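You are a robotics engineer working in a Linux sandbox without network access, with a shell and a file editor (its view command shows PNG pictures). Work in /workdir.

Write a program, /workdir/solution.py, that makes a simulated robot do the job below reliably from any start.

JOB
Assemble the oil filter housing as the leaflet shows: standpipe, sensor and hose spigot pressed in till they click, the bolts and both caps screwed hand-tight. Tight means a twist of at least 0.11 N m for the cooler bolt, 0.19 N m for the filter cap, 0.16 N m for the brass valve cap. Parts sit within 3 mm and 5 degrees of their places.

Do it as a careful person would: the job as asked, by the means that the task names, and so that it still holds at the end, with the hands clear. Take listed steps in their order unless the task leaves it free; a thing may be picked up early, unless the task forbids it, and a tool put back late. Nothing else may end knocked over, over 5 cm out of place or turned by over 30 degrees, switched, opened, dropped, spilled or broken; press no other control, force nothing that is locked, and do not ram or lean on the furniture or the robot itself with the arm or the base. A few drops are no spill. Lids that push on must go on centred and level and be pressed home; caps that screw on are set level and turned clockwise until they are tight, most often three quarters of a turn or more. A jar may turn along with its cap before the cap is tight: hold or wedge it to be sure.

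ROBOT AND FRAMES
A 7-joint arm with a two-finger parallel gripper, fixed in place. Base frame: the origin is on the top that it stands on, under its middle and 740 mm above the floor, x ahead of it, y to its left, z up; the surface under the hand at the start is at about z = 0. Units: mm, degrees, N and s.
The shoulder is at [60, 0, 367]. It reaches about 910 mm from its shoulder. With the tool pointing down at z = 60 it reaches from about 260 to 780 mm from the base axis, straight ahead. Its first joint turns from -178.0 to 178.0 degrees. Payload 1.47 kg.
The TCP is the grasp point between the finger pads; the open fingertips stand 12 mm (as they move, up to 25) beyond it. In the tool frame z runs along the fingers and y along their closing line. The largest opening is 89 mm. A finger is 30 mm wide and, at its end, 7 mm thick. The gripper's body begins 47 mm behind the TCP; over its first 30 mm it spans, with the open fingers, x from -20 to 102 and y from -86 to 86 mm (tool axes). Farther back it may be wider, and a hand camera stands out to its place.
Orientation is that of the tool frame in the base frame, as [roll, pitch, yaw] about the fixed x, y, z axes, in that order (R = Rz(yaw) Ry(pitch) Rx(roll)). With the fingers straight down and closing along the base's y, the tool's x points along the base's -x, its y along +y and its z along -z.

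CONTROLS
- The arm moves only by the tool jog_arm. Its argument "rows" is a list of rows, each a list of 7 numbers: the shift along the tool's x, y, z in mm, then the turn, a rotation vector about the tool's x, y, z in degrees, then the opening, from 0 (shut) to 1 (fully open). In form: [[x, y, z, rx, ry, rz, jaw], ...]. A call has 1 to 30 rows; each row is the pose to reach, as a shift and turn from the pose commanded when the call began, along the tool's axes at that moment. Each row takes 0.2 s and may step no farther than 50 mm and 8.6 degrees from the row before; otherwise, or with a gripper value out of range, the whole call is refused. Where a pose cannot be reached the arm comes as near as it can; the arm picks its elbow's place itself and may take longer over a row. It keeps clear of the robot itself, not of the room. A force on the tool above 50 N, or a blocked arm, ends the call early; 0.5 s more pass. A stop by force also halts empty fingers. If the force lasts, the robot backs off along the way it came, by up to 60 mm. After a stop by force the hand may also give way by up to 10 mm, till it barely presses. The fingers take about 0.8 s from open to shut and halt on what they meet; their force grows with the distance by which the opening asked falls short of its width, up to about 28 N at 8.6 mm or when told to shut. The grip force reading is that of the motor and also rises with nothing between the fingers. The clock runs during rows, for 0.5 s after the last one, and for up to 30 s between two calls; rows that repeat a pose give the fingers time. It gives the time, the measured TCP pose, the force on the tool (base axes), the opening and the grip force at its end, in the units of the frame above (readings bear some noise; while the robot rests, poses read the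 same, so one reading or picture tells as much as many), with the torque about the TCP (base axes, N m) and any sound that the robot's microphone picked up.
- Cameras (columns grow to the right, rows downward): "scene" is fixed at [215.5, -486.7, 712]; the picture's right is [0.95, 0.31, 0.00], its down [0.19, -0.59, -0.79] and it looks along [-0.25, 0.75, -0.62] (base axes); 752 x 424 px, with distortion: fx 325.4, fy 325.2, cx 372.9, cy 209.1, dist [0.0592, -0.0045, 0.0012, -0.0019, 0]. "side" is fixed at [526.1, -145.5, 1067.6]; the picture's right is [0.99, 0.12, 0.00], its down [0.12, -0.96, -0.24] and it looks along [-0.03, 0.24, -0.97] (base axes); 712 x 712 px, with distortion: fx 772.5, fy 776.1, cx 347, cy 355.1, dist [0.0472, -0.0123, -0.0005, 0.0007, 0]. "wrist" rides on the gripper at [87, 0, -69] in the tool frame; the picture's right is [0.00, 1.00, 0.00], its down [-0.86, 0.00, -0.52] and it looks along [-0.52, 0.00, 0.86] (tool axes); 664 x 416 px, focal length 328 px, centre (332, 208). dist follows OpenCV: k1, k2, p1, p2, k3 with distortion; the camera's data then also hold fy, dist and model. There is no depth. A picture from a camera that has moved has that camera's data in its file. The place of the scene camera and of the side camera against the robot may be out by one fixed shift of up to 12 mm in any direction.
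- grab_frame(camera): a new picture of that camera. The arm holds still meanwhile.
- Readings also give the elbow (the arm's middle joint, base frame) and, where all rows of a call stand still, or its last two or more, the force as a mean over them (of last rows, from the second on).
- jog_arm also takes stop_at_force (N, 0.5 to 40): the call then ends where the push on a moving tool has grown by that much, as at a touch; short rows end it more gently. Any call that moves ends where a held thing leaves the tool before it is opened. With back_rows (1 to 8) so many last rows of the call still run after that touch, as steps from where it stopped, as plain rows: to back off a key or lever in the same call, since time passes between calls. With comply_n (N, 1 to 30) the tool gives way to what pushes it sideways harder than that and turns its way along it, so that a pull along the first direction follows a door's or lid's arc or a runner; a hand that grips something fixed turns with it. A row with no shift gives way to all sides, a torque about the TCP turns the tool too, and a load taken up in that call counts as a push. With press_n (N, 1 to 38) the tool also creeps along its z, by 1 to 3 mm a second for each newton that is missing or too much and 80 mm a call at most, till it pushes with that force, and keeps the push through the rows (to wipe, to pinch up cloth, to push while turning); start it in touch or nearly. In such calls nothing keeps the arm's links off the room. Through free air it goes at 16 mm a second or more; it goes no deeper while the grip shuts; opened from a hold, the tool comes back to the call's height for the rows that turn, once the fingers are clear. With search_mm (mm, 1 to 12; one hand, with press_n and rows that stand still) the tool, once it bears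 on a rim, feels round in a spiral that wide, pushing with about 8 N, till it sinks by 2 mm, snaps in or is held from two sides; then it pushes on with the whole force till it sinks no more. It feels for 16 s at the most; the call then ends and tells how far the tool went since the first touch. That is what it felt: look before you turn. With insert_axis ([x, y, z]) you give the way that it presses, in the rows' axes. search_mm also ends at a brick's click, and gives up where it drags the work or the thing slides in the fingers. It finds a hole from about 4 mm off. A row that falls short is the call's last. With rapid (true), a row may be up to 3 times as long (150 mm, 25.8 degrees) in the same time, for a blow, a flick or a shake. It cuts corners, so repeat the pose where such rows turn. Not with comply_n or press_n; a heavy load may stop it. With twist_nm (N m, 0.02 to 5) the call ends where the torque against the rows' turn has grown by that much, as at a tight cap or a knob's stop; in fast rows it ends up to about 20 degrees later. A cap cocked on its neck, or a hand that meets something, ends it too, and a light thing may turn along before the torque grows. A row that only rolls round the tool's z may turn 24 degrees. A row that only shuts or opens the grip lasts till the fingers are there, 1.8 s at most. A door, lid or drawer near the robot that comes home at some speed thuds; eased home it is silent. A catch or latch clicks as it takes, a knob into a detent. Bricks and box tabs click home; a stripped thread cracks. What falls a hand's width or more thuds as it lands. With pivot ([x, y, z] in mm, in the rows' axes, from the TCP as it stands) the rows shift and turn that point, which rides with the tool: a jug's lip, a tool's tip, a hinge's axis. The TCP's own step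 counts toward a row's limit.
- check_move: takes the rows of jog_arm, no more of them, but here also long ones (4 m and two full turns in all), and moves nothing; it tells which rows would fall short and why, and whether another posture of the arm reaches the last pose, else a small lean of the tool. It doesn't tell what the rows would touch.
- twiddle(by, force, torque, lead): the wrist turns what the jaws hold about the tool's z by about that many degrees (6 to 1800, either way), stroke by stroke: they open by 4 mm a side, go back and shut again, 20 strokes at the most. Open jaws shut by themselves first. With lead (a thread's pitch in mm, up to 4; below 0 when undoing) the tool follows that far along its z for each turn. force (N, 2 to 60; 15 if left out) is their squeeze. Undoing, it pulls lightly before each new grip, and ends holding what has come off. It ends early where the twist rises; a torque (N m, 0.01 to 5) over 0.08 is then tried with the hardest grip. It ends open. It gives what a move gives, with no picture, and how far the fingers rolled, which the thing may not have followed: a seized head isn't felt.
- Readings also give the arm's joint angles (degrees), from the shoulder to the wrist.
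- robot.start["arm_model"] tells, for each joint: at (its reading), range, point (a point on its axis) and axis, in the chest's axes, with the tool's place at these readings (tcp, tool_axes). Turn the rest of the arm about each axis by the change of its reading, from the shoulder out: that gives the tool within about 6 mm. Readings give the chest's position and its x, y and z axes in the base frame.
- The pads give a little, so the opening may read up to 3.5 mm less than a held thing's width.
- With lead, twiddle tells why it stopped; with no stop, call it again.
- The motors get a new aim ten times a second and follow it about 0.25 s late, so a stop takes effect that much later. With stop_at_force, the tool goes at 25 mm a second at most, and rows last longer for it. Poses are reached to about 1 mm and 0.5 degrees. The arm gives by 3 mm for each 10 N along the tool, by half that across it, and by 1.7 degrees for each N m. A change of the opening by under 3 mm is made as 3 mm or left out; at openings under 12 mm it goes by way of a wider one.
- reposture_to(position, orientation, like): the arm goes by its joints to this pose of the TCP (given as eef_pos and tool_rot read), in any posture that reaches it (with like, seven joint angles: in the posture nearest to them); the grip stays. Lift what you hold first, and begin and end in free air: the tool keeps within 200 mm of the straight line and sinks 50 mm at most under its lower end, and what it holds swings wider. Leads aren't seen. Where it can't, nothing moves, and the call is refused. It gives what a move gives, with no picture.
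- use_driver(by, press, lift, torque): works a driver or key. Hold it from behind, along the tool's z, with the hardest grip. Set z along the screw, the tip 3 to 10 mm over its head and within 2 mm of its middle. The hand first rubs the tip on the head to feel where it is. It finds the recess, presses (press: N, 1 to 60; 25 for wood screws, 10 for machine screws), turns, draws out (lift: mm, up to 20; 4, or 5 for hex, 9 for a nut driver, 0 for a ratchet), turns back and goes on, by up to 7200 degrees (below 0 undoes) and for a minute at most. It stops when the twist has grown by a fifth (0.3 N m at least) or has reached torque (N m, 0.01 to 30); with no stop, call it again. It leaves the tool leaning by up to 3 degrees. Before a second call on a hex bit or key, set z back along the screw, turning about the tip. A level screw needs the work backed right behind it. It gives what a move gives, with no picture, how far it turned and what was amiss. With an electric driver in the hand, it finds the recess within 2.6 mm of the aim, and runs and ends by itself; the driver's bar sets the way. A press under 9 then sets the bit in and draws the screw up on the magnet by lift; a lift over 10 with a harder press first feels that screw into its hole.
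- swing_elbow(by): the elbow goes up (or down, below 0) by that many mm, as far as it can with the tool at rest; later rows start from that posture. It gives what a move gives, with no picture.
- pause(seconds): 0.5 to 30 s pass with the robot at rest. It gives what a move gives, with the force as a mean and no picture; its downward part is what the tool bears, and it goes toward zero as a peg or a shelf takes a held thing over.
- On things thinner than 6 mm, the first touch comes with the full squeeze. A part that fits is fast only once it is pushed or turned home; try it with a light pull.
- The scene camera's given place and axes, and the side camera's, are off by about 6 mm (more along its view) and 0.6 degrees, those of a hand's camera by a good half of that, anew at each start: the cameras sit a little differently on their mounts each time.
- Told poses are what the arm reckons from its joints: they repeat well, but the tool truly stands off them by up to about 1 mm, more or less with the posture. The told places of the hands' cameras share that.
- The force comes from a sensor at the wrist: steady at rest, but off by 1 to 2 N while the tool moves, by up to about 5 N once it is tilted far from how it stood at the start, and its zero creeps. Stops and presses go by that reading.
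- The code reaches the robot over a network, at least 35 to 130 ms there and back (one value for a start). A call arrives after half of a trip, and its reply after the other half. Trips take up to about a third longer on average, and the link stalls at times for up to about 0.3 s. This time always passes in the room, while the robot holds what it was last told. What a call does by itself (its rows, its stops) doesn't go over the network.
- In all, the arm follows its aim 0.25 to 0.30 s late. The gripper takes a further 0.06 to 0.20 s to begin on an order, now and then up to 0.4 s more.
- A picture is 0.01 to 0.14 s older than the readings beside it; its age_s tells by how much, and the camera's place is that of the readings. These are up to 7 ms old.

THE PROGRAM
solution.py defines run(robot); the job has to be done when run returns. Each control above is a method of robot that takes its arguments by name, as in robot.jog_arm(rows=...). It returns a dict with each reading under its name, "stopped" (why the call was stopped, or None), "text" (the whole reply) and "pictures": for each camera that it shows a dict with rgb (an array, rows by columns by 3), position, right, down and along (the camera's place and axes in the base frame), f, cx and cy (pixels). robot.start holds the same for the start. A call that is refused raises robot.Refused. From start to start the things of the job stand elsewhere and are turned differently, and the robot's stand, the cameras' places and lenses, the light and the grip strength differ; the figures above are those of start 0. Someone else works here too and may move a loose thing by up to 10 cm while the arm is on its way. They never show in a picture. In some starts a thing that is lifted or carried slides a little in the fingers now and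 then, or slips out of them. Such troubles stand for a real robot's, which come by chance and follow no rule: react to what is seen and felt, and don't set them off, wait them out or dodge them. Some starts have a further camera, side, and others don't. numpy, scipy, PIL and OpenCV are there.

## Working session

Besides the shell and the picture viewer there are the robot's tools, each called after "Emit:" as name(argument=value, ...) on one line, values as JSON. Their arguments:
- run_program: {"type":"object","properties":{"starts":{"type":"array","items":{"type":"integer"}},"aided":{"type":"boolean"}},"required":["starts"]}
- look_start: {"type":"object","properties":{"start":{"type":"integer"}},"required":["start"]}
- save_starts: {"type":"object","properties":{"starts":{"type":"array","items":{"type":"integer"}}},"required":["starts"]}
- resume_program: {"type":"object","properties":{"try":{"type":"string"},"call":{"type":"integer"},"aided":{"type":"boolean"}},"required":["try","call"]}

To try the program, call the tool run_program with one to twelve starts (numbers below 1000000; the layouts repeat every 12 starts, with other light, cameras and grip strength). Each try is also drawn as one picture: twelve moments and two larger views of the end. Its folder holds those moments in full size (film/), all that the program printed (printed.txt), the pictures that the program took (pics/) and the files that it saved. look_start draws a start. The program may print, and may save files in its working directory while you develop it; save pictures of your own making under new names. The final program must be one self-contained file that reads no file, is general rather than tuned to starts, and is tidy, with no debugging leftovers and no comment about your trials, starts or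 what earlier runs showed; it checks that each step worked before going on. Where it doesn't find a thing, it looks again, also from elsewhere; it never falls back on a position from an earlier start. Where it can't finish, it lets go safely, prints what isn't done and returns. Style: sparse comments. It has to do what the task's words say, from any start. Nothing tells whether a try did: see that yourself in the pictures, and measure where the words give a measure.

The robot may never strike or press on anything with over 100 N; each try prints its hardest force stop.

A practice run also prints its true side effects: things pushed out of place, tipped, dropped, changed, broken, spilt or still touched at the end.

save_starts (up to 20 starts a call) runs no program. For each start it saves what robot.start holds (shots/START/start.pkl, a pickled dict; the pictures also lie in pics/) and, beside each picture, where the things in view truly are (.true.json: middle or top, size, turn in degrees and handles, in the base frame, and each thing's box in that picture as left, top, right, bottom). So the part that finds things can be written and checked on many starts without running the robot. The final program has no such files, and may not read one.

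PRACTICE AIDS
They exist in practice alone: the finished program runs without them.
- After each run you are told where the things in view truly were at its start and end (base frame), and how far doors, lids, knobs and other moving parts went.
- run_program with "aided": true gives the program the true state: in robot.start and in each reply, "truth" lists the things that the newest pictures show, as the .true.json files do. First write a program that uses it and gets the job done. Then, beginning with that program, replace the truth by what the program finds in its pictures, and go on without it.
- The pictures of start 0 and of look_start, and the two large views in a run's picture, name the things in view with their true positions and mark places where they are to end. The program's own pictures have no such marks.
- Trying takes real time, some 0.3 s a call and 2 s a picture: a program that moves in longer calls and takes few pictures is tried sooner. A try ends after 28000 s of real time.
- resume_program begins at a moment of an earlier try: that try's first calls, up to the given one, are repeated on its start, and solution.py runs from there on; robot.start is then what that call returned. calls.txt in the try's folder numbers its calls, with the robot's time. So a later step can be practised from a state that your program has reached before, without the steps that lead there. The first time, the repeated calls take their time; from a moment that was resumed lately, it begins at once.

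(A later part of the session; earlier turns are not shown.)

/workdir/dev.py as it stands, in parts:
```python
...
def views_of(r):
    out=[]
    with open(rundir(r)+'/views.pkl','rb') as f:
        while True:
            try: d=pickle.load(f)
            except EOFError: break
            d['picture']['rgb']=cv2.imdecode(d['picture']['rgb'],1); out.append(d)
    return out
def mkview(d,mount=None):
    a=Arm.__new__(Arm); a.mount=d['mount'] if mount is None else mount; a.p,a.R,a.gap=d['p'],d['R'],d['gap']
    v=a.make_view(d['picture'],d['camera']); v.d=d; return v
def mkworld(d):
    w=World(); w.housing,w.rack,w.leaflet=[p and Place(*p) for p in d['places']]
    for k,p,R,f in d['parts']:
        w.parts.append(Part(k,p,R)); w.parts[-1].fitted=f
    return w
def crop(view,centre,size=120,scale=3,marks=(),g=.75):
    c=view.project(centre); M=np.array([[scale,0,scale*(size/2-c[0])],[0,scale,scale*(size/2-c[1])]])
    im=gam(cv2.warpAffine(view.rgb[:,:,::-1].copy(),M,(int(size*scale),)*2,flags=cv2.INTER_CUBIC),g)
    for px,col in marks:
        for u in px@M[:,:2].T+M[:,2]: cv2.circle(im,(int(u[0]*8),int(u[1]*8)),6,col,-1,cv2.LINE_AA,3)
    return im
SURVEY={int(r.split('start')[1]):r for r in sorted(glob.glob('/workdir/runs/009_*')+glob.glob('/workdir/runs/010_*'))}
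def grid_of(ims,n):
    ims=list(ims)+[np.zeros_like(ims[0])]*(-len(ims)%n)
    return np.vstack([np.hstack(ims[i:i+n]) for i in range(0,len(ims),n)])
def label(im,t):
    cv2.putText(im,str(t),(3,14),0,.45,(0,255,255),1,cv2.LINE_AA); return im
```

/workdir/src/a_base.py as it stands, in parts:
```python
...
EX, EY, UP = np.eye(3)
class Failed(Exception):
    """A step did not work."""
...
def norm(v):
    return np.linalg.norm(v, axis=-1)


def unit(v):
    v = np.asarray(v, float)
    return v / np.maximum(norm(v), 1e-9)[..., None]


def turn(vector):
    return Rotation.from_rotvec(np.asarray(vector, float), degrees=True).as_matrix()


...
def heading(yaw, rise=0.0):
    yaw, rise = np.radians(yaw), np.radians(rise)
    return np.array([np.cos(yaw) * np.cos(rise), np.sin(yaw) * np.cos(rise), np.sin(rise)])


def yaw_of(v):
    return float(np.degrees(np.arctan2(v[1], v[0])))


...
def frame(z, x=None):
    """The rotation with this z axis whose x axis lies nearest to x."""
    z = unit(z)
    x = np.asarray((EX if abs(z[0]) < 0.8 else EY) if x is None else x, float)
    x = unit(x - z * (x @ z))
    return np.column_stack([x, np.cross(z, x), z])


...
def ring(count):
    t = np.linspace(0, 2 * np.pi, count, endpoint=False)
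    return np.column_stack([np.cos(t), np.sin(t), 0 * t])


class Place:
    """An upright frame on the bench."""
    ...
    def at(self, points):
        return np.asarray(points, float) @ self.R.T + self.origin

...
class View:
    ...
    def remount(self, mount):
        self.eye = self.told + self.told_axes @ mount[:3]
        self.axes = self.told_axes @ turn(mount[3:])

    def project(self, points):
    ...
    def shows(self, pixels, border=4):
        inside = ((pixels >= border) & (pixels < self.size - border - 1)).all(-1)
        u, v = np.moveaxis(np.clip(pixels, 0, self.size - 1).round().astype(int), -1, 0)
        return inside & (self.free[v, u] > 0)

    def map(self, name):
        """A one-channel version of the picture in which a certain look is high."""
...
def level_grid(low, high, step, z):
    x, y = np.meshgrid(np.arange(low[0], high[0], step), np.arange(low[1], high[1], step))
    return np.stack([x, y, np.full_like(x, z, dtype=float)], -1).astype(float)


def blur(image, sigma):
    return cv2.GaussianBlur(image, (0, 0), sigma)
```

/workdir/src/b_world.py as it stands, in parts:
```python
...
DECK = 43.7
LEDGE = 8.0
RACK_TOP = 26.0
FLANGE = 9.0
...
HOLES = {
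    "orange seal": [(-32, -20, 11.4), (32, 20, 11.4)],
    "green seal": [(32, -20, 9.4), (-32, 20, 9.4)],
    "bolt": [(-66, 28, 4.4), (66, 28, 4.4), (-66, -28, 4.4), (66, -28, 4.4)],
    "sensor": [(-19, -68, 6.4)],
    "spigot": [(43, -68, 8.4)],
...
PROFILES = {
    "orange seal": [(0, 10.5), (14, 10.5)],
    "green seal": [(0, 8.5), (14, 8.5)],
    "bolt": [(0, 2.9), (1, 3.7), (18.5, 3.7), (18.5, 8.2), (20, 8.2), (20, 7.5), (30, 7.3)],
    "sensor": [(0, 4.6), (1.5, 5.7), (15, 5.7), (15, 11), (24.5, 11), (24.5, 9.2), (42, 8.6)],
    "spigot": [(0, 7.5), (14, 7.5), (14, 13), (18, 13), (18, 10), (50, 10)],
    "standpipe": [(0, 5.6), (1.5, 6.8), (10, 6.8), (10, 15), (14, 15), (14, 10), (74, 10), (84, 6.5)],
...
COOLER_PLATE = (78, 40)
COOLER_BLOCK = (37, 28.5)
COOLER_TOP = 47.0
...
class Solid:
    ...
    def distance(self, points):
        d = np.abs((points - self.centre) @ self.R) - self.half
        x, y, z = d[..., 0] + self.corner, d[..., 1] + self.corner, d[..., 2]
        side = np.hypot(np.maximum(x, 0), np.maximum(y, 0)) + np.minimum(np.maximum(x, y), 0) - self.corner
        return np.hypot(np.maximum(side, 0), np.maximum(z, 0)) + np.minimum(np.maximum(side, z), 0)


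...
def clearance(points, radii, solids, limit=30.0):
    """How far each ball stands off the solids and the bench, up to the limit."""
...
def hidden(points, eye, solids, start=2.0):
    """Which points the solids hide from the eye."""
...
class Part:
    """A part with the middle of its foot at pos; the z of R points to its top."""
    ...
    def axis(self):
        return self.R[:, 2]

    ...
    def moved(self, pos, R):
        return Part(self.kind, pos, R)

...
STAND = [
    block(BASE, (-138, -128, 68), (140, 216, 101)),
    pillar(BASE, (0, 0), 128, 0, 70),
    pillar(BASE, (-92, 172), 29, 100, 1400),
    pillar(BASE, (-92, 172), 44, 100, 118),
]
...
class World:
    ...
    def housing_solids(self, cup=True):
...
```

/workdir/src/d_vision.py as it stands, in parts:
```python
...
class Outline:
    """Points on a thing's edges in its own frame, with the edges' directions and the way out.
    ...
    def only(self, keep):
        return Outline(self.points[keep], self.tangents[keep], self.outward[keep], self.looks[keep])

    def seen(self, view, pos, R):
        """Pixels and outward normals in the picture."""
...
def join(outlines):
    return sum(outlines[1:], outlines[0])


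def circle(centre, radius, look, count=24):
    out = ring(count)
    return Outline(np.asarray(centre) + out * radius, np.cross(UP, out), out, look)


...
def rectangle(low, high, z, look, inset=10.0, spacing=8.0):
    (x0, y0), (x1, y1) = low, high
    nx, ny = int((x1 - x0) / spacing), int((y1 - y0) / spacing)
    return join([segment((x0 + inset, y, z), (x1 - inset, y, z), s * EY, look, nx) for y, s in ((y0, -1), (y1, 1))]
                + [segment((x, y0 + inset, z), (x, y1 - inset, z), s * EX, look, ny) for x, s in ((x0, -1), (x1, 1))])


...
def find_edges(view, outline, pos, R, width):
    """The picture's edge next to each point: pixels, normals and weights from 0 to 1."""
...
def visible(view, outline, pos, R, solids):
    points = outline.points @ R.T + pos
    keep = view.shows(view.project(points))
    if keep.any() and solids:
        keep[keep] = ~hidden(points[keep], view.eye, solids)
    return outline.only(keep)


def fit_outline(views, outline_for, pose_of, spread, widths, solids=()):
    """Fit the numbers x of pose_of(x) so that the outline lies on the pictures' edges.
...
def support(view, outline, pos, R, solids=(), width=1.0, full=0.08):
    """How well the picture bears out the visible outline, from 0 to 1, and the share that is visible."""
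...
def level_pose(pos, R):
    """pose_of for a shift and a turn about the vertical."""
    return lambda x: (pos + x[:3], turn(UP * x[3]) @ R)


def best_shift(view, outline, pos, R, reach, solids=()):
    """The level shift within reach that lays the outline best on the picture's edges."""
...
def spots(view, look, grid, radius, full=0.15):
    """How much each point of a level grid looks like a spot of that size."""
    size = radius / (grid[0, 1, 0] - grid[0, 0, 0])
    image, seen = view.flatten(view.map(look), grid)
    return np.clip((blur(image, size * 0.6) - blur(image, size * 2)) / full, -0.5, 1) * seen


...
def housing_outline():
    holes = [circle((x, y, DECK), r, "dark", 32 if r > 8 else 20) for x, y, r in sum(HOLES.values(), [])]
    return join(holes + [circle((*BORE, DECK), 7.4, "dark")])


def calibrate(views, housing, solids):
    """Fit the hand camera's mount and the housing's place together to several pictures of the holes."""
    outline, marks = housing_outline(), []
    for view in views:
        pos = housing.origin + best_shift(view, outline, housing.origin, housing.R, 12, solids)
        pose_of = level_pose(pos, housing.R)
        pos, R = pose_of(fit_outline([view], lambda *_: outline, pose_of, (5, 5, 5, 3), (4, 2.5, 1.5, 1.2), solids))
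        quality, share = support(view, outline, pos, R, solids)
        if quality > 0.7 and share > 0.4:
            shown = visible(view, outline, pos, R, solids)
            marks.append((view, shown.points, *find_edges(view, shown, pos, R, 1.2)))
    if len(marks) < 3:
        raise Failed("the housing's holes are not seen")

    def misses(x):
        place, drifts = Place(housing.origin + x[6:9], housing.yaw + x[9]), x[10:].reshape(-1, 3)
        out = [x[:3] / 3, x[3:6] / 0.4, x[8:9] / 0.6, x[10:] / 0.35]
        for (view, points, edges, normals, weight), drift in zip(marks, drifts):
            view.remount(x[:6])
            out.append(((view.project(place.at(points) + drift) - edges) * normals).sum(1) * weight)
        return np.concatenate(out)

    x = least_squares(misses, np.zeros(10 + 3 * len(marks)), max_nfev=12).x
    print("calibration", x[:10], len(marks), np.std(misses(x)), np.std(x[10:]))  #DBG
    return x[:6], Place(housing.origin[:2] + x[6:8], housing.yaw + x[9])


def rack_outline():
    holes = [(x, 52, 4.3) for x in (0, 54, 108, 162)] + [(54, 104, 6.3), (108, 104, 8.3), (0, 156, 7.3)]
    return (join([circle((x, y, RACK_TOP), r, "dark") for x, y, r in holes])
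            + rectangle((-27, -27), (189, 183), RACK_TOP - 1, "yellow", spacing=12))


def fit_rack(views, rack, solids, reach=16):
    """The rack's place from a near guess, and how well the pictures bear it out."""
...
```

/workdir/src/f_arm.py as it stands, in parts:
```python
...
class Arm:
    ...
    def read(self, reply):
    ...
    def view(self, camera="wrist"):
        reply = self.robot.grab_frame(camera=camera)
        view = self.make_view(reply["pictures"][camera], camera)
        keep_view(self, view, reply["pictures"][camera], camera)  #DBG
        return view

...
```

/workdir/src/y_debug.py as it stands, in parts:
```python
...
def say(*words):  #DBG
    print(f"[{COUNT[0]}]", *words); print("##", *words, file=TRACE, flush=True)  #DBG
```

View /workdir/v/a.png

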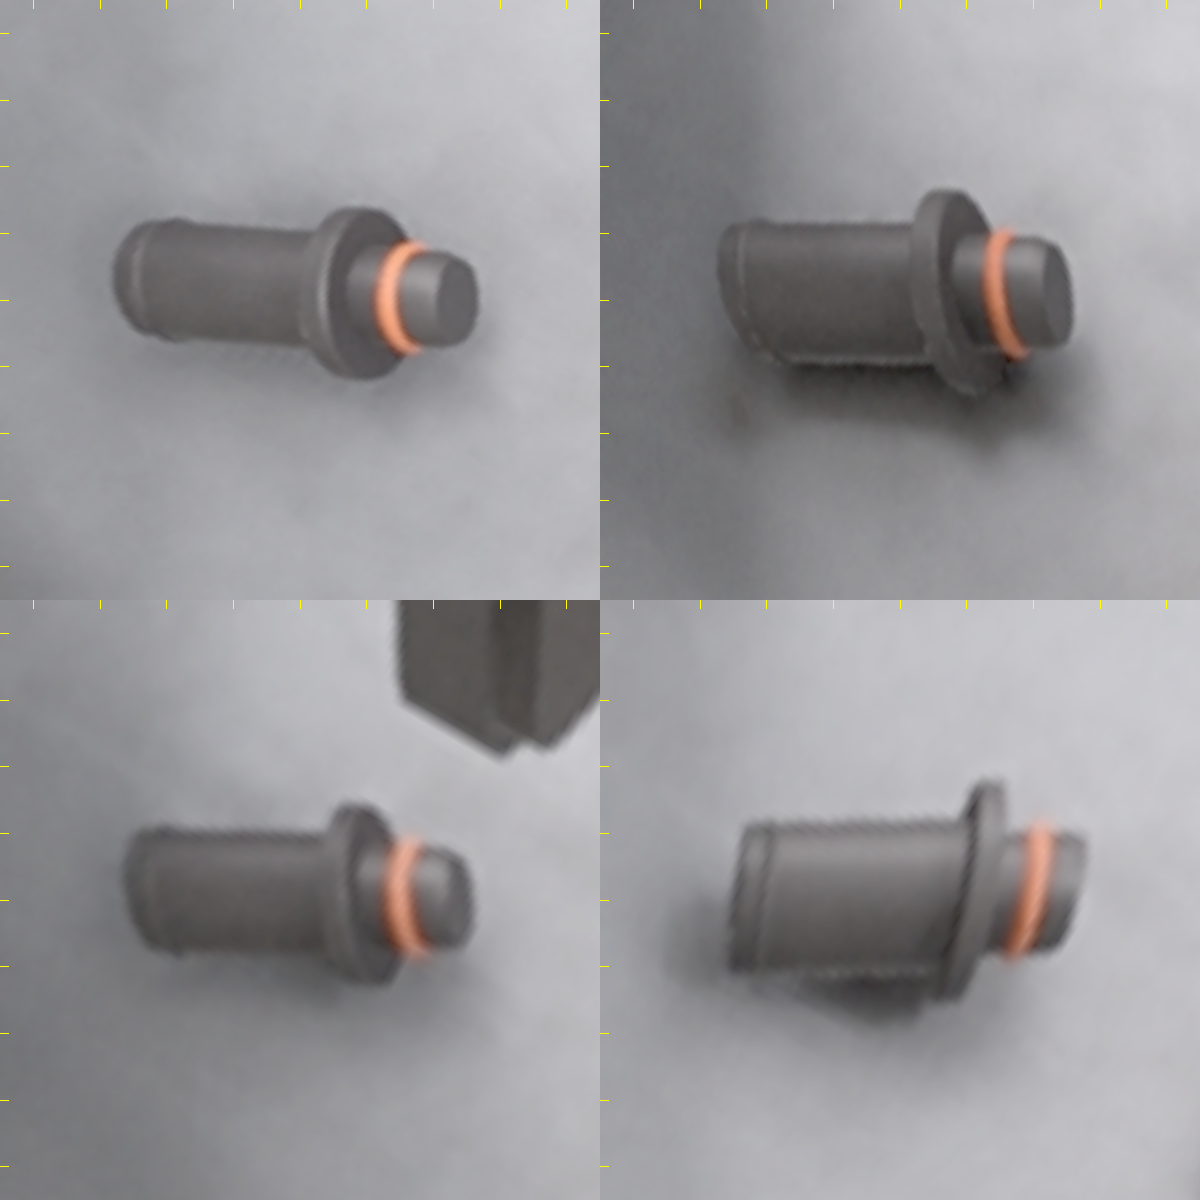

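```bash
cd /workdir && python3 - <<'E'
s=open('src/b_world.py').read()
s=s.replace('"spigot": [(0, 7.5), (14, 7.5), (14, 13), (18, 13), (18, 10), (50, 10)],','"spigot": [(0, 6.3), (1.5, 7.6), (14, 7.6), (14, 13), (18, 13), (18, 9), (48, 9)],')
open('src/b_world.py','w').write(s)
E
cat > src/e_parts.py <<'E'


# ---------------------------------------------------------------- finding the parts

# The map in which a part stands out, up to each height along its axis.
LOOKS = {
    "orange seal": [(14, "orange")], "green seal": [(14, "green")], "spring": [(19, "blue")],
    "piston": [(28, "blue?")], "brass cap": [(44, "yellow")], "filter": [(72, "dark")], "filter cap": [(80, "dark")],
    "bolt": [(30, "dark?")], "spigot": [(48, "dark?")], "standpipe": [(84, "light")],
    "sensor": [(15, "yellow"), (24.5, "light?"), (42, "purple")],
}

# Bands seen across a part: height along the axis, radius, map, and the way along the axis in which it falls.
BANDS = {
    "sensor": [(24.5, 9.2, "purple", -1)],
    "spigot": [(5.6, 7.9, "orange", -1), (8.4, 7.9, "orange", 1)],
}

# The spot by which a part is first noticed: map, radius, height along the axis, least contrast.
SIGNS = {
    "cooler": ("light", 30, 40, 0.12), "filter cap": ("dark", 30, 40, 0.08), "filter": ("yellow", 22, 40, 0.05),
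    "standpipe": ("light", 11, 42, 0.1), "brass cap": ("yellow", 13, 22, 0.08), "sensor": ("purple", 9, 33, 0.06),
    "orange seal": ("orange", 10, 10, 0.08), "green seal": ("green", 9, 10, 0.06), "spring": ("blue", 7, 12, 0.06),
    "spigot": ("dark", 10, 26, 0.07), "piston": ("blue", 7, 14, 0.04), "bolt": ("dark", 7, 19, 0.035),
}

# How far the axis points up when a part lies on its side.
LYING = {"bolt": 0, "sensor": -6, "spigot": -7, "standpipe": -5, "filter cap": -3.5, "piston": 0, "spring": 0,
         "brass cap": -2, "filter": 0, "orange seal": 0, "green seal": 0}
USUALLY_LYING = ("bolt", "sensor", "spigot", "standpipe", "filter cap")
BORES = {"orange seal": 7.0, "green seal": 5.0, "filter": 10.7}


def look_at(kind, height):
    return next((look for top, look in LOOKS[kind] if height <= top), LOOKS[kind][-1][1])


def round_outline(kind, eye):
    """The outline of a round part for an eye in the part's frame."""
    profile = np.array(PROFILES[kind], float)
    size = np.hypot(profile[-1, 0], 2 * profile[:, 1].max())
    spacing, bearing, off = np.sqrt(size) / 3.6, yaw_of(eye), np.hypot(eye[0], eye[1]) + 1e-6
    rows = []
    for (s0, r0), (s1, r1) in zip(profile, profile[1:]):
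        cosine = (r0 + (r1 - r0) / max(s1 - s0, 1e-6) * (eye[2] - s0)) / off
        count = int((s1 - s0) / spacing)
        for side in (-1, 1) if count and abs(cosine) < 1 else ():
            out = heading(bearing + side * np.degrees(np.arccos(cosine)))
            a, b = out * r0 + UP * s0, out * r1 + UP * s1
            rows += [(a + t * (b - a), unit(b - a), out, (s0 + s1) / 2) for t in (np.arange(count) + 0.5) / count]
    for i, (s, r) in enumerate(profile):
        upper = i == len(profile) - 1 or (i > 0 and profile[i + 1, 1] < r)
        if upper or i == 0 or profile[i - 1, 1] < r:
            way = 1 if upper else -1
            rows += [(out * r + UP * s, np.cross(UP, out), out + way * UP, s - way * 0.1)
                     for out in ring(int(2 * np.pi * r / spacing / 1.3))]
    points, tangents, outward, heights = (np.array(a) for a in zip(*rows))
    sight = unit(points - eye)
    normals = unit(np.cross(tangents, sight))
    normals *= np.sign((normals * outward).sum(1))[:, None]
    ray = (points + normals * 0.7)[:, None] + sight[:, None] * np.linspace(-size, size, 121)[:, None] * 0.7
    inside = np.hypot(ray[..., 0], ray[..., 1]) < np.interp(ray[..., 2], *profile.T, left=-1, right=-1)
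    keep = ~inside.any(1) & (np.abs((tangents * sight).sum(1)) < 0.93)
    outline = Outline(points, tangents, normals, [look_at(kind, s) for s in heights]).only(keep)
    for s, r, look, way in BANDS.get(kind, ()):
        out = np.array([heading(bearing + a) for a in np.linspace(-50, 50, 6)])
        if abs(eye[2] - s) < off:
            outline += Outline(out * r + UP * s, np.cross(UP, out), way * UP, look)
    if kind == "filter" and abs(eye[2] - 36) > 36 + off / 3:
        outline += circle(UP * (72 if eye[2] > 36 else 0), BORES[kind], "dark?", 16)
    return outline


def cooler_outline(eye):
    holes = [circle((x, y, FLANGE), 4.6, "dark", 12) for x, y, _ in HOLES["bolt"]]
    (a, b), (c, d) = COOLER_PLATE, COOLER_BLOCK
    outline = join(holes + [rectangle((-a, -b), (a, b), FLANGE, "light"), rectangle((-c, -d), (c, d), COOLER_TOP, "light")])
    return outline.only(~hidden(outline.points, eye, Part("cooler", (0, 0, 0), np.eye(3)).solids()[1:]))


def outline_of(kind):
    def outline_for(view, pos, R):
        eye = (view.eye - pos) @ R
        return cooler_outline(eye) if kind == "cooler" else round_outline(kind, eye)
    return outline_for


def resting(kind, point, height, R, floor):
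    """The part on a floor, with the place at that height along its axis over the point."""
    drop = 0.0
    if kind != "cooler":
        drop = min(s * R[2, 2] - r * np.sqrt(max(0.0, 1 - R[2, 2] ** 2)) for s, r in PROFILES[kind])
    pos = point - R[:, 2] * height
    return Part(kind, (pos[0], pos[1], floor - drop), R)


def attitudes(kind, unusual):
    """The ways in which a part may be turned."""
    if kind == "cooler":
        return [turn(UP * yaw) for yaw in range(0, 180, 6)]
    step = 15 if PROFILES[kind][-1][0] < 45 else 10
    lying = [frame(heading(yaw, LYING[kind]), UP) for yaw in range(0, 360, step)]
    if unusual:
        return lying + [np.eye(3), turn(EX * 180)]
    return lying if kind in USUALLY_LYING else [np.eye(3)]


def slopes(view, look, scale):
    """The directions in which a map falls, shortened where it falls little."""
    key = (look, scale)
    if key not in view.maps:
        image = blur(view.map(look), 0.8 * scale)
        g = -np.stack([cv2.Sobel(image, cv2.CV_32F, 1, 0), cv2.Sobel(image, cv2.CV_32F, 0, 1)], -1) / 8 * scale
        view.maps[key] = g / np.sqrt((g * g).sum(-1, keepdims=True) + 0.018 ** 2)
    return view.maps[key]


def agreement(view, outline, pixels, normals, scale):
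    """How well the picture falls along each normal at the pixels, from 0 to 1."""
    out = np.zeros(pixels.shape[:-1], np.float32)
    u, v = np.moveaxis(np.clip(pixels.round().astype(int), 0, view.size - 1), -1, 0)
    for look in set(outline.looks):
        i = outline.looks == look
        g = slopes(view, look.rstrip("?"), scale)[v[..., i], u[..., i]]
        along = (g * normals[i]).sum(-1)
        value = along * along / (norm(g) + 1e-6)
        out[..., i] = np.where(along > 0, value, value * 0.75 * look.endswith("?"))
    return out


def search(view, part, reach, solids):
    """The part shifted to where its outline best matches the picture, with that match as its score."""
    full = outline_of(part.kind)(view, part.pos, part.R)
    outline = visible(view, full, part.pos, part.R, solids)
    if len(outline) < max(8, 0.4 * len(full)):
        return part
    scale = 1 if part.length < 60 and part.radius < 20 else 2
    step = max(1.3 * scale * norm(part.pos - view.eye) / view.focal[0], reach / 12)
    shifts = level_grid((-reach, -reach), (reach + step / 2, reach + step / 2), step, 0).reshape(-1, 3)
    pixels, normals = outline.seen(view, part.pos, part.R)
    moves = view.project(part.middle + shifts) - view.project(part.middle)
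    score = agreement(view, outline, pixels + moves[:, None], normals, scale).sum(1) / (len(outline) * 0.75 + len(full) * 0.25)
    found = part.moved(part.pos + shifts[score.argmax()], part.R)
    found.score = float(score.max())
    return found


def rating(view, part, solids):
    """How well a picture bears a part out, and the share of its outline that the picture shows."""
    full = outline_of(part.kind)(view, part.pos, part.R)
    outline = visible(view, full, part.pos, part.R, solids)
    if len(outline) < 8:
        return 0.0, 0.0
    pixels, normals = outline.seen(view, part.pos, part.R)
    near = pixels + np.array([-1.0, 0.0, 1.0])[:, None, None] * normals
    return float(agreement(view, outline, near, normals, 1).max(0).mean()), len(outline) / len(full)


def refine(views, part, solids, lift=1.0, pitch=0.1, widths=(4, 2.5, 1.5, 1.2)):
    """Fit a part's pose to pictures; lift and pitch tell how far its height and slope may be off."""
    middle = part.middle
    level = np.cross(UP, part.axis)
    level = unit(level) if norm(level) > 0.3 else EX
    upright = abs(part.axis[2]) > 0.95

    def pose_of(x):
        R = turn(UP * x[3]) @ turn(level * x[4] + np.cross(UP, level) * x[5]) @ part.R
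        return middle + x[:3] - R[:, 2] * part.length / 2, R

    x = fit_outline(views, outline_of(part.kind), pose_of, (4, 4, lift, 8, pitch, pitch if upright else 0.01), widths, solids)
    found = part.moved(*pose_of(x))
    rated = np.array([rating(v, found, solids) for v in views])
    found.score = float(rated[:, 0] @ rated[:, 1] / max(rated[:, 1].sum(), 0.7))
    return found


def notice(view, kind, world, centre, reach, most):
    """The strongest spots of a part's look within reach of a point, as points on their floors."""
    look, radius, _, least = SIGNS[kind]
    height = {"cooler": 40, "filter": 40, "filter cap": 32}.get(kind, 10)
    step = max(2.0, radius / 5)
    solids, found = world.solids(), []
    for floor in (0.0, RACK_TOP, DECK):
        middle, span = ((centre, reach), (world.rack.at([81, 78, 0]), 160), (world.housing.origin, 190))[(floor > 0) + (floor > 30)]
        grid = level_grid(middle - span - 40, middle + span + 40, step, floor + height)
        strength = spots(view, look, grid, radius, 1.0)
        peak = (strength >= cv2.dilate(strength, np.ones((7, 7)))) & (strength > least)
        points, strength = grid[peak], strength[peak]
        keep = (norm((points - centre)[:, :2]) < reach) & (norm(points - view.eye) < 520)
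        points, strength = points[keep], strength[keep]
        if not len(points):
            continue
        keep = (clearance(points, 0.0, solids) > -1) & ~hidden(points + UP * 4, view.eye, solids)
        for point, value in zip(points[keep], strength[keep]):
            under = world.floor(point)
            if under == floor or (under, floor) == (LEDGE, 0):
                found.append((value, np.array([point[0], point[1], under])))
    return [point for _, point in sorted(found, key=lambda f: -f[0])[:most]]


def candidates(view, kind, world, centre, reach, unusual=False, most=8):
    """The likeliest poses of a kind of part in one picture, best first."""
    _, radius, height, _ = SIGNS[kind]
    solids, out = world.solids(), []
    for point in notice(view, kind, world, centre, reach, most):
        near = [s for s in solids if s.distance(point + UP * 10) < 130]
        span = {"standpipe": 32, "spigot": 14, "cooler": 50, "filter cap": 26, "filter": 26}.get(kind, 10)
        tried = []
        for R in attitudes(kind, unusual):
            floor = point[2] - 5 * (point[2] == RACK_TOP and kind in ("piston", "spring") and R[2, 2] > 0.9)
            tried.append(search(view, resting(kind, point, height, R, floor), span, ()))
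        best = max(tried, key=lambda p: p.score)
        if best.score > 0.3:
            out.append(refine([view], best, near, widths=(3, 2, 1.5)))
    return sorted(out, key=lambda p: -p.score)
E
cat > t_det.py <<'E'
exec(open('/workdir/dev.py').read())
NAMES={'cooler bolt':'bolt','white standpipe':'standpipe','oil pressure sensor':'sensor','filter cap':'filter cap','oil filter':'filter','new oil cooler':'cooler','large orange seal':'orange seal','small green seal':'green seal','valve piston':'piston','valve spring':'spring','brass valve cap':'brass cap'}
def true_world(D):
    w=mkworld(D[-1]); w.parts=[]
    T=D[0]['truth']; o=[t for t in T if t['name']=='valve piston'][0]
    w.rack=Place(np.array(o['centre'][:2])-(turn(UP*o['yaw'])@(0,104,0))[:2],o['yaw'])
    return w
def draw(v,part,size=None,scale=None):
    o=outline_of(part.kind)(v,part.pos,part.R); px,_=o.seen(v,part.pos,part.R)
    size=size or max(part.length,2*part.radius)*1.5*328/norm(v.eye-part.middle)
    return cv2.resize(crop(v,part.middle,size,190/size,[(px,(0,255,0))]),(190,190))
if __name__=='__main__':
    s=int(sys.argv[1]); D=views_of(SURVEY[s]); w=true_world(D); ims=[]
    V=[mkview(d,D[-1]['mount']) for d in D[:15]]
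    for kind in SIGNS:
        t0=time.time(); C=[]
        for i,v in list(enumerate(V))[7:15]:
            C+=[(c,i) for c in candidates(v,kind,w,w.housing.origin,560,most=10 if kind=='bolt' else 3)]
        C.sort(key=lambda c:-c[0].score); keep=[]
        for c,i in C:
            if all(norm(c.middle-k.middle)>c.length/2 for k,_ in keep): keep.append((c,i))
        T=[np.array(t['centre']) for t in D[10]['truth'] if NAMES.get(t['name'])==kind]
        print(kind,f'{time.time()-t0:.1f}s',[(round(c.score,2),int(min([norm(c.middle-t) for t in T]+[999]))) for c,i in keep[:max(len(T),1)+3]])
        n=max(len(T),1)
        for c,i in keep[:n+1]: ims.append(label(draw(V[i],c),f'{kind} {c.score:.2f}'))
        for c,i in keep[:n]: w.parts.append(c)
    cv2.imwrite('v/a.png',grid_of(ims,8))
E
python3 t_det.py 12
```

```text
cooler 3.3s [(0.98, 3), (0.67, 242), (0.45, 348), (0.43, 352)]
filter cap 10.4s [(0.76, 35), (0.71, 161), (0.7, 149), (0.62, 272)]
filter 0.5s [(0.99, 4), (0.68, 465), (0.5, 553), (0.48, 515)]
standpipe 4.8s [(0.98, 3), (0.52, 225), (0.5, 126), (0.49, 283)]
brass cap 0.5s [(0.95, 1), (0.54, 207), (0.5, 62), (0.43, 101)]
sensor 2.3s [(0.93, 4), (0.59, 106), (0.55, 141), (0.43, 164)]
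orange seal 0.6s [(0.99, 3), (0.99, 5), (0.98, 4), (0.98, 4), (0.72, 107)]
green seal 0.6s [(0.99, 7), (0.99, 6), (0.56, 527), (0.44, 3), (0.35, 153)]
spring 0.6s [(0.92, 8), (0.75, 168), (0.72, 2), (0.72, 159)]
spigot 5.9s [(0.94, 999), (0.82, 999), (0.69, 999), (0.68, 999)]
piston 0.7s [(0.88, 11), (0.72, 163), (0.51, 134), (0.47, 383)]
bolt 10.4s [(0.94, 4), (0.93, 1), (0.91, 7), (0.81, 151), (0.77, 89), (0.75, 164), (0.74, 180)]
```

View /workdir/v/a.png

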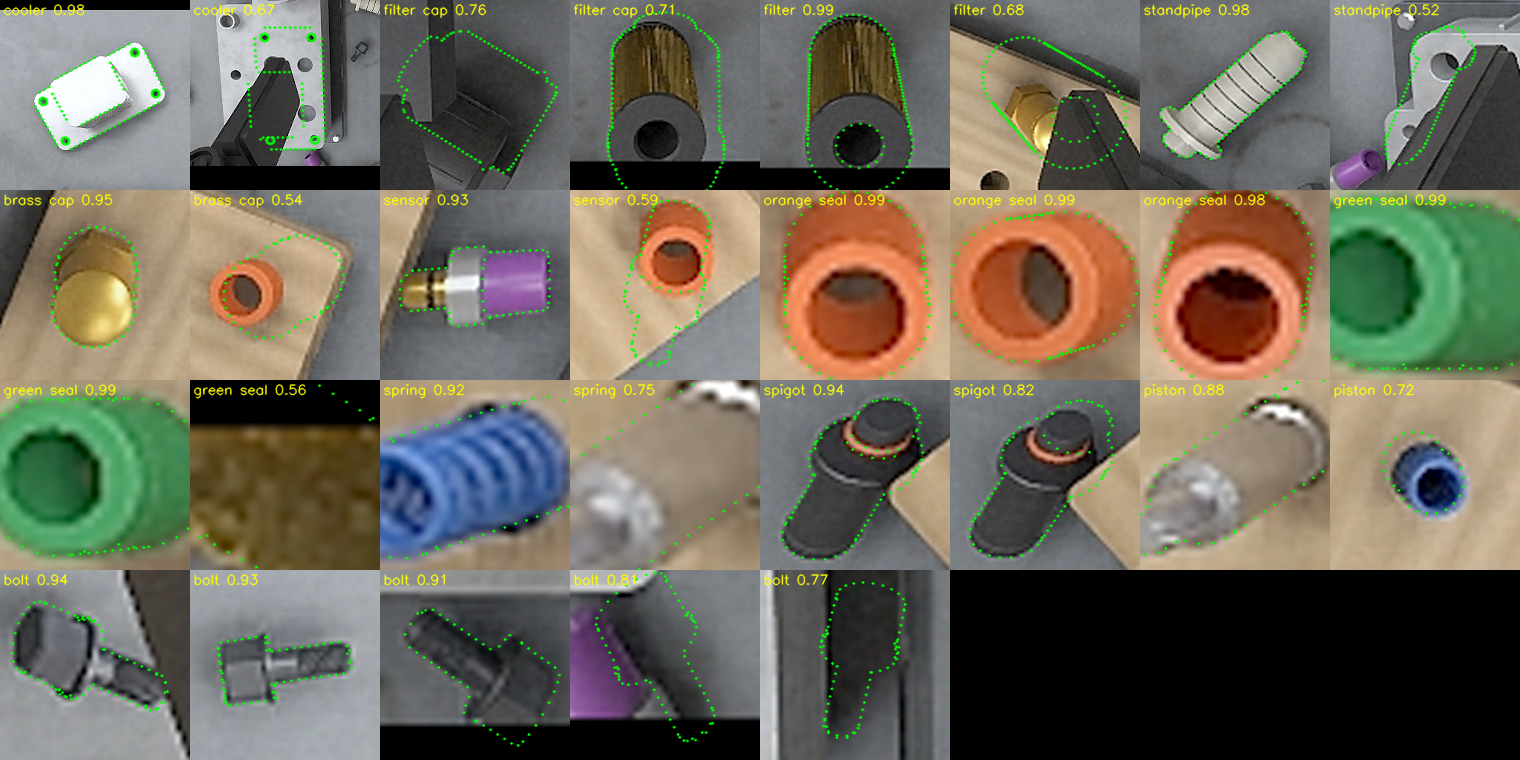

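```bash
cd /workdir && cat > /tmp/a.py <<'E'
exec(open('/workdir/dev.py').read())
ims=[]
for s in (12,14):
    D=views_of(SURVEY[s]); w=mkworld(D[3]); h=w.housing; solids=w.housing_solids()[-1:]
    outline=housing_outline()
    for d in D[2:7]:
        view=mkview(d)
        pos = h.origin + best_shift(view, outline, h.origin, h.R, 12, solids)
        pose_of = level_pose(pos, h.R)
        pos, R = pose_of(fit_outline([view], lambda *_: outline, pose_of, (5, 5, 5, 3), (4, 2.5, 1.5, 1.2), solids))
        print(s,pos,yaw_of(R[:,0]),support(view, outline, pos, R, solids))
        px,n,wt=find_edges(view,visible(view,outline,pos,R,solids),pos,R,1.2)
        ims.append(crop(view,h.at([-30,-20,DECK]),340,1.1,[(px[wt>.5],(0,255,0)),(px[wt<=.5],(0,0,255))]))
cv2.imwrite('v/a.png',grid_of(ims,5))
E
python3 /tmp/a.py
```

```text
12 [453.07 184.63  -2.14] 0.027253273644150706 (1.0, 0.9154929577464789)
12 [452.77 186.72  -1.48] -1.0095069270159123 (0.904214202440702, 0.9154929577464789)
12 [455.89 184.41  -0.05] -1.910444204825043 (0.7545516426746662, 0.9154929577464789)
12 [455.55 183.05  -1.6 ] -0.07501526321113275 (1.0, 0.9154929577464789)
12 [454.59 186.29  -2.68] 0.1498538901598191 (1.0, 0.9154929577464789)
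14 [546.29 114.28  -2.6 ] 179.973317753875 (1.0, 0.9154929577464789)
14 [542.4  115.46  -2.23] -179.95932255721863 (1.0, 0.9154929577464789)
14 [544.65 118.32  -1.1 ] -179.94263503714893 (1.0, 0.9154929577464789)
14 [542.22 114.83  -1.93] 179.96812049414868 (1.0, 0.9154929577464789)
14 [546.79 116.65  -1.27] 178.4124034757084 (0.8075454831123352, 0.9154929577464789)
```

View /workdir/v/a.png

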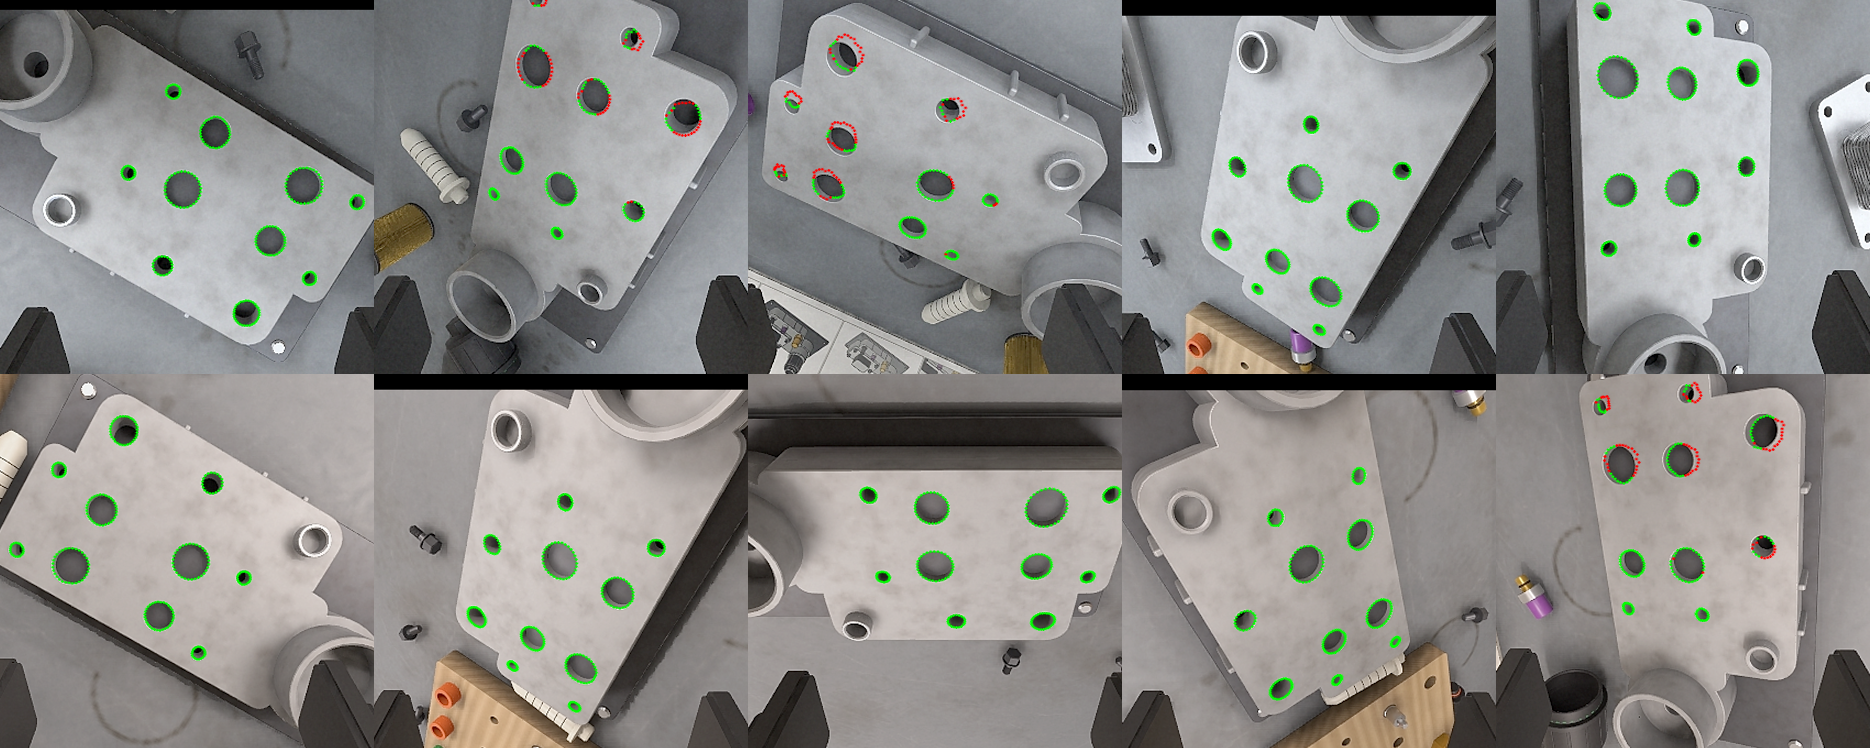

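```bash
cd /workdir && python3 - <<'E'
s=open('src/d_vision.py').read()
a=s.index('def calibrate('); b=s.index('def rack_outline')
s=s[:a]+'''def register(view, outline, place, reach, yaws, solids):
    """The pose near a place at which a level outline lies best on one picture: quality, position, rotation."""
    middle, found = outline.points.mean(0), []
    for yaw in yaws:
        R = turn(UP * (place.yaw + yaw))
        pos = place.at(middle) - R @ middle
        pose_of = level_pose(pos + best_shift(view, outline, pos, R, reach, solids), R)
        pos, R = pose_of(fit_outline([view], lambda *_: outline, pose_of, (5, 5, 5, 3), (4, 2.5, 1.5, 1.2), solids))
        quality, share = support(view, outline, pos, R, solids)
        found.append((quality * min(1.0, share / 0.4), pos, R))
    return max(found, key=lambda f: f[0])


def calibrate(views, housing, solids):
    """Fit the hand camera's mount and the housing's place together to several pictures of the holes."""
    outline, mount = housing_outline(), np.zeros(6)
    for reach, yaws in ((14, (0, -2, 2)), (3, (0,))):
        marks = []
        for view in views:
            view.remount(mount)
            quality, pos, R = register(view, outline, housing, reach, yaws, solids)
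            if quality > 0.93:
                shown = visible(view, outline, pos, R, solids)
                marks.append((view, shown.points, *find_edges(view, shown, pos, R, 1.2)))
        if len(marks) < 3:
            raise Failed("the housing's holes are not seen")

        def misses(x):
            place, drifts = Place(housing.origin + x[6:9], housing.yaw + x[9]), x[10:].reshape(-1, 3)
            out = [x[:3] / 4, x[3:6] / 0.4, x[8:9] / 0.5, x[10:] / 0.35]
            for (view, points, edges, normals, weight), drift in zip(marks, drifts):
                view.remount(x[:6])
                out.append(((view.project(place.at(points) + drift) - edges) * normals).sum(1) * weight)
            return np.concatenate(out)

        x = least_squares(misses, np.zeros(10 + 3 * len(marks)), max_nfev=12).x
        say("calibration", x[:10], len(marks), round(np.std(misses(x)), 2), round(np.std(x[10:]), 2))  #DBG
        mount, housing = x[:6], Place(housing.origin[:2] + x[6:8], housing.yaw + x[9])
    return mount, housing


'''+s[b:]
open('src/d_vision.py','w').write(s)
s=open('src/e_parts.py').read()
s=s.replace("        image = blur(view.map(look), 0.8 * scale)\n","        image = blur(view.map(look), 0.8 * scale) - blur(view.map(look), 3.5 * scale)\n")
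s=s.replace("0.018 ** 2","0.014 ** 2")
open('src/e_parts.py','w').write(s)
E
cat > /tmp/a.py <<'E'
exec(open('/workdir/t_det.py').read().split("if __name__")[0])
out={}
for s in sorted(SURVEY):
    D=views_of(SURVEY[s]); w=mkworld(D[3]); h=w.housing; solids=w.housing_solids()[-1:]
    t0=time.time(); m,h=calibrate([mkview(d) for d in D[2:7]],h,solids)
    w.housing=h; T=true_world(D).rack
    V=[mkview(d,m) for d in D[:15]]
    q,r=fit_rack(V,w.rack,w.housing_solids()+STAND,40)
    print(s,h.origin,round(h.yaw,2),'rack',round(q,2),r.origin-T.origin,round((r.yaw-T.yaw+180)%360-180,2),round(time.time()-t0,1))
    out[s]=(m,h.origin,h.yaw)
pickle.dump(out,open('v/cal.pkl','wb'))
E
python3 /tmp/a.py
```

```text
calibration [ 1.54 -0.69 -2.21 -0.27  0.04 -0.05  0.28 -0.33 -0.1   2.63] 5 0.21 0.18
calibration [ 1.54 -0.69 -2.21 -0.27  0.04 -0.05  0.   -0.   -0.1  -0.  ] 5 0.21 0.18
12 [454.27 185.48   0.  ] 0.13 rack 1.0 [-1.23  1.44  0.  ] 0.12 0.8
calibration [-3.88  0.48  0.65 -0.1  -0.06 -0.3   3.82 -3.06 -0.33  2.68] 5 0.27 0.15
calibration [-3.87  0.44  0.65 -0.11 -0.06 -0.32  0.01  0.01 -0.33  0.02] 5 0.27 0.15
13 [ 284.83 -355.05    0.  ] 270.2 rack 1.0 [-0.07 -0.36  0.  ] 0.27 0.7
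calibration [ 0.1  -1.74 -3.12 -0.13 -0.11 -0.08 -0.19  0.67  0.16  2.56] 5 0.21 0.11
calibration [ 0.09 -1.75 -3.12 -0.13 -0.11 -0.08  0.    0.    0.16  0.  ] 5 0.21 0.11
14 [545.15 115.41   0.  ] 180.06 rack 1.0 [0.32 0.32 0.  ] 0.01 0.8
calibration [ 1.03  2.21  3.94  0.14 -0.07  0.03 -0.23  0.25 -0.26  1.15] 5 0.27 0.19
calibration [ 1.12  2.36  3.95  0.18 -0.09  0.05  0.   -0.01 -0.25 -0.02] 5 0.27 0.17
15 [ 452.74 -120.52    0.  ] 315.13 rack 1.0 [-0.08  0.34  0.  ] -0.11 0.8
calibration [ 0.99 -3.01 -2.09 -0.14  0.32 -0.14  5.57  1.42 -0.08  1.01] 5 0.26 0.18
calibration [ 0.77 -3.13 -2.08 -0.16  0.38 -0.16 -0.02  0.02 -0.09  0.03] 5 0.26 0.19
16 [454.81 234.42   0.  ] 360.05 rack 1.0 [-0.73 -0.49  0.  ] -0.2 0.8
calibration [-0.29 -0.76 -1.59  0.05  0.07 -0.21  0.94  1.84 -0.44  2.5 ] 5 0.24 0.09
calibration [-0.31 -0.75 -1.59  0.06  0.07 -0.22 -0.    0.   -0.44  0.01] 5 0.24 0.09
17 [354.94 284.85   0.  ] 0.01 rack 1.0 [-0.5  -0.37  0.  ] -0.16 0.7
calibration [ 3.54  5.81 -0.6  -0.02  0.17 -0.    0.51 -5.14  0.17 -0.37] 5 0.26 0.34
calibration [ 3.38  5.76 -0.62 -0.03  0.2   0.02  0.01 -0.    0.16 -0.01] 5 0.26 0.34
18 [416.62 -85.36   0.  ] 315.11 rack 1.0 [-0.89 -0.62  0.  ] -0.02 0.7
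calibration [-1.03 -0.14 -4.93 -0.27  0.52  0.    2.13 -0.87 -0.31  2.27] 5 0.24 0.12
calibration [-1.05 -0.15 -4.93 -0.27  0.53 -0.01 -0.01  0.   -0.31  0.01] 5 0.24 0.11
19 [404.12 184.13   0.  ] -0.22 rack 1.0 [-1.87 -1.31  0.  ] -0.11 0.7
calibration [-1.36 -4.24 -6.39  0.34 -0.   -0.33 -8.99  4.09  0.02  1.34] 5 0.27 0.15
calibration [-1.25 -4.1  -6.4   0.38 -0.03 -0.34 -0.    0.    0.03 -0.  ] 5 0.27 0.15
20 [ 48.78 382.06   0.  ] 45.34 rack 1.0 [-1.07  0.35  0.  ] -0.01 0.7
calibration [-5.15 -0.64  0.35 -0.2   0.05 -0.01 -2.41  6.27 -0.24 -0.32] 5 0.28 0.22
calibration [-5.19 -0.72  0.36 -0.22  0.06 -0.01 -0.01  0.   -0.25  0.  ] 5 0.28 0.22
21 [405.58 285.27   0.  ] 0.19 rack 1.0 [0.1  0.63 0.  ] -0.12 0.7
calibration [-0.73 -0.26 -1.23  0.08  0.42 -0.13  2.94  3.61 -0.21  1.08] 5 0.26 0.17
calibration [-0.93 -0.22 -1.24  0.09  0.47 -0.15 -0.01  0.01 -0.21  0.03] 5 0.26 0.16
22 [254.93 284.63   0.  ] 0.12 rack 1.0 [-0.47 -0.31  0.  ] -0.15 0.6
calibration [ 1.13 -0.45 -8.34 -0.4   0.08 -0.08 -0.86  0.15 -0.99 -0.48] 5 0.29 0.16
calibration [ 1.12 -0.61 -8.37 -0.44  0.08 -0.09 -0.01  0.01 -0.99  0.01] 5 0.29 0.17
23 [505.13 235.16   0.  ] 0.04 rack 1.0 [0.14 0.45 0.  ] -0.21 0.7
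```

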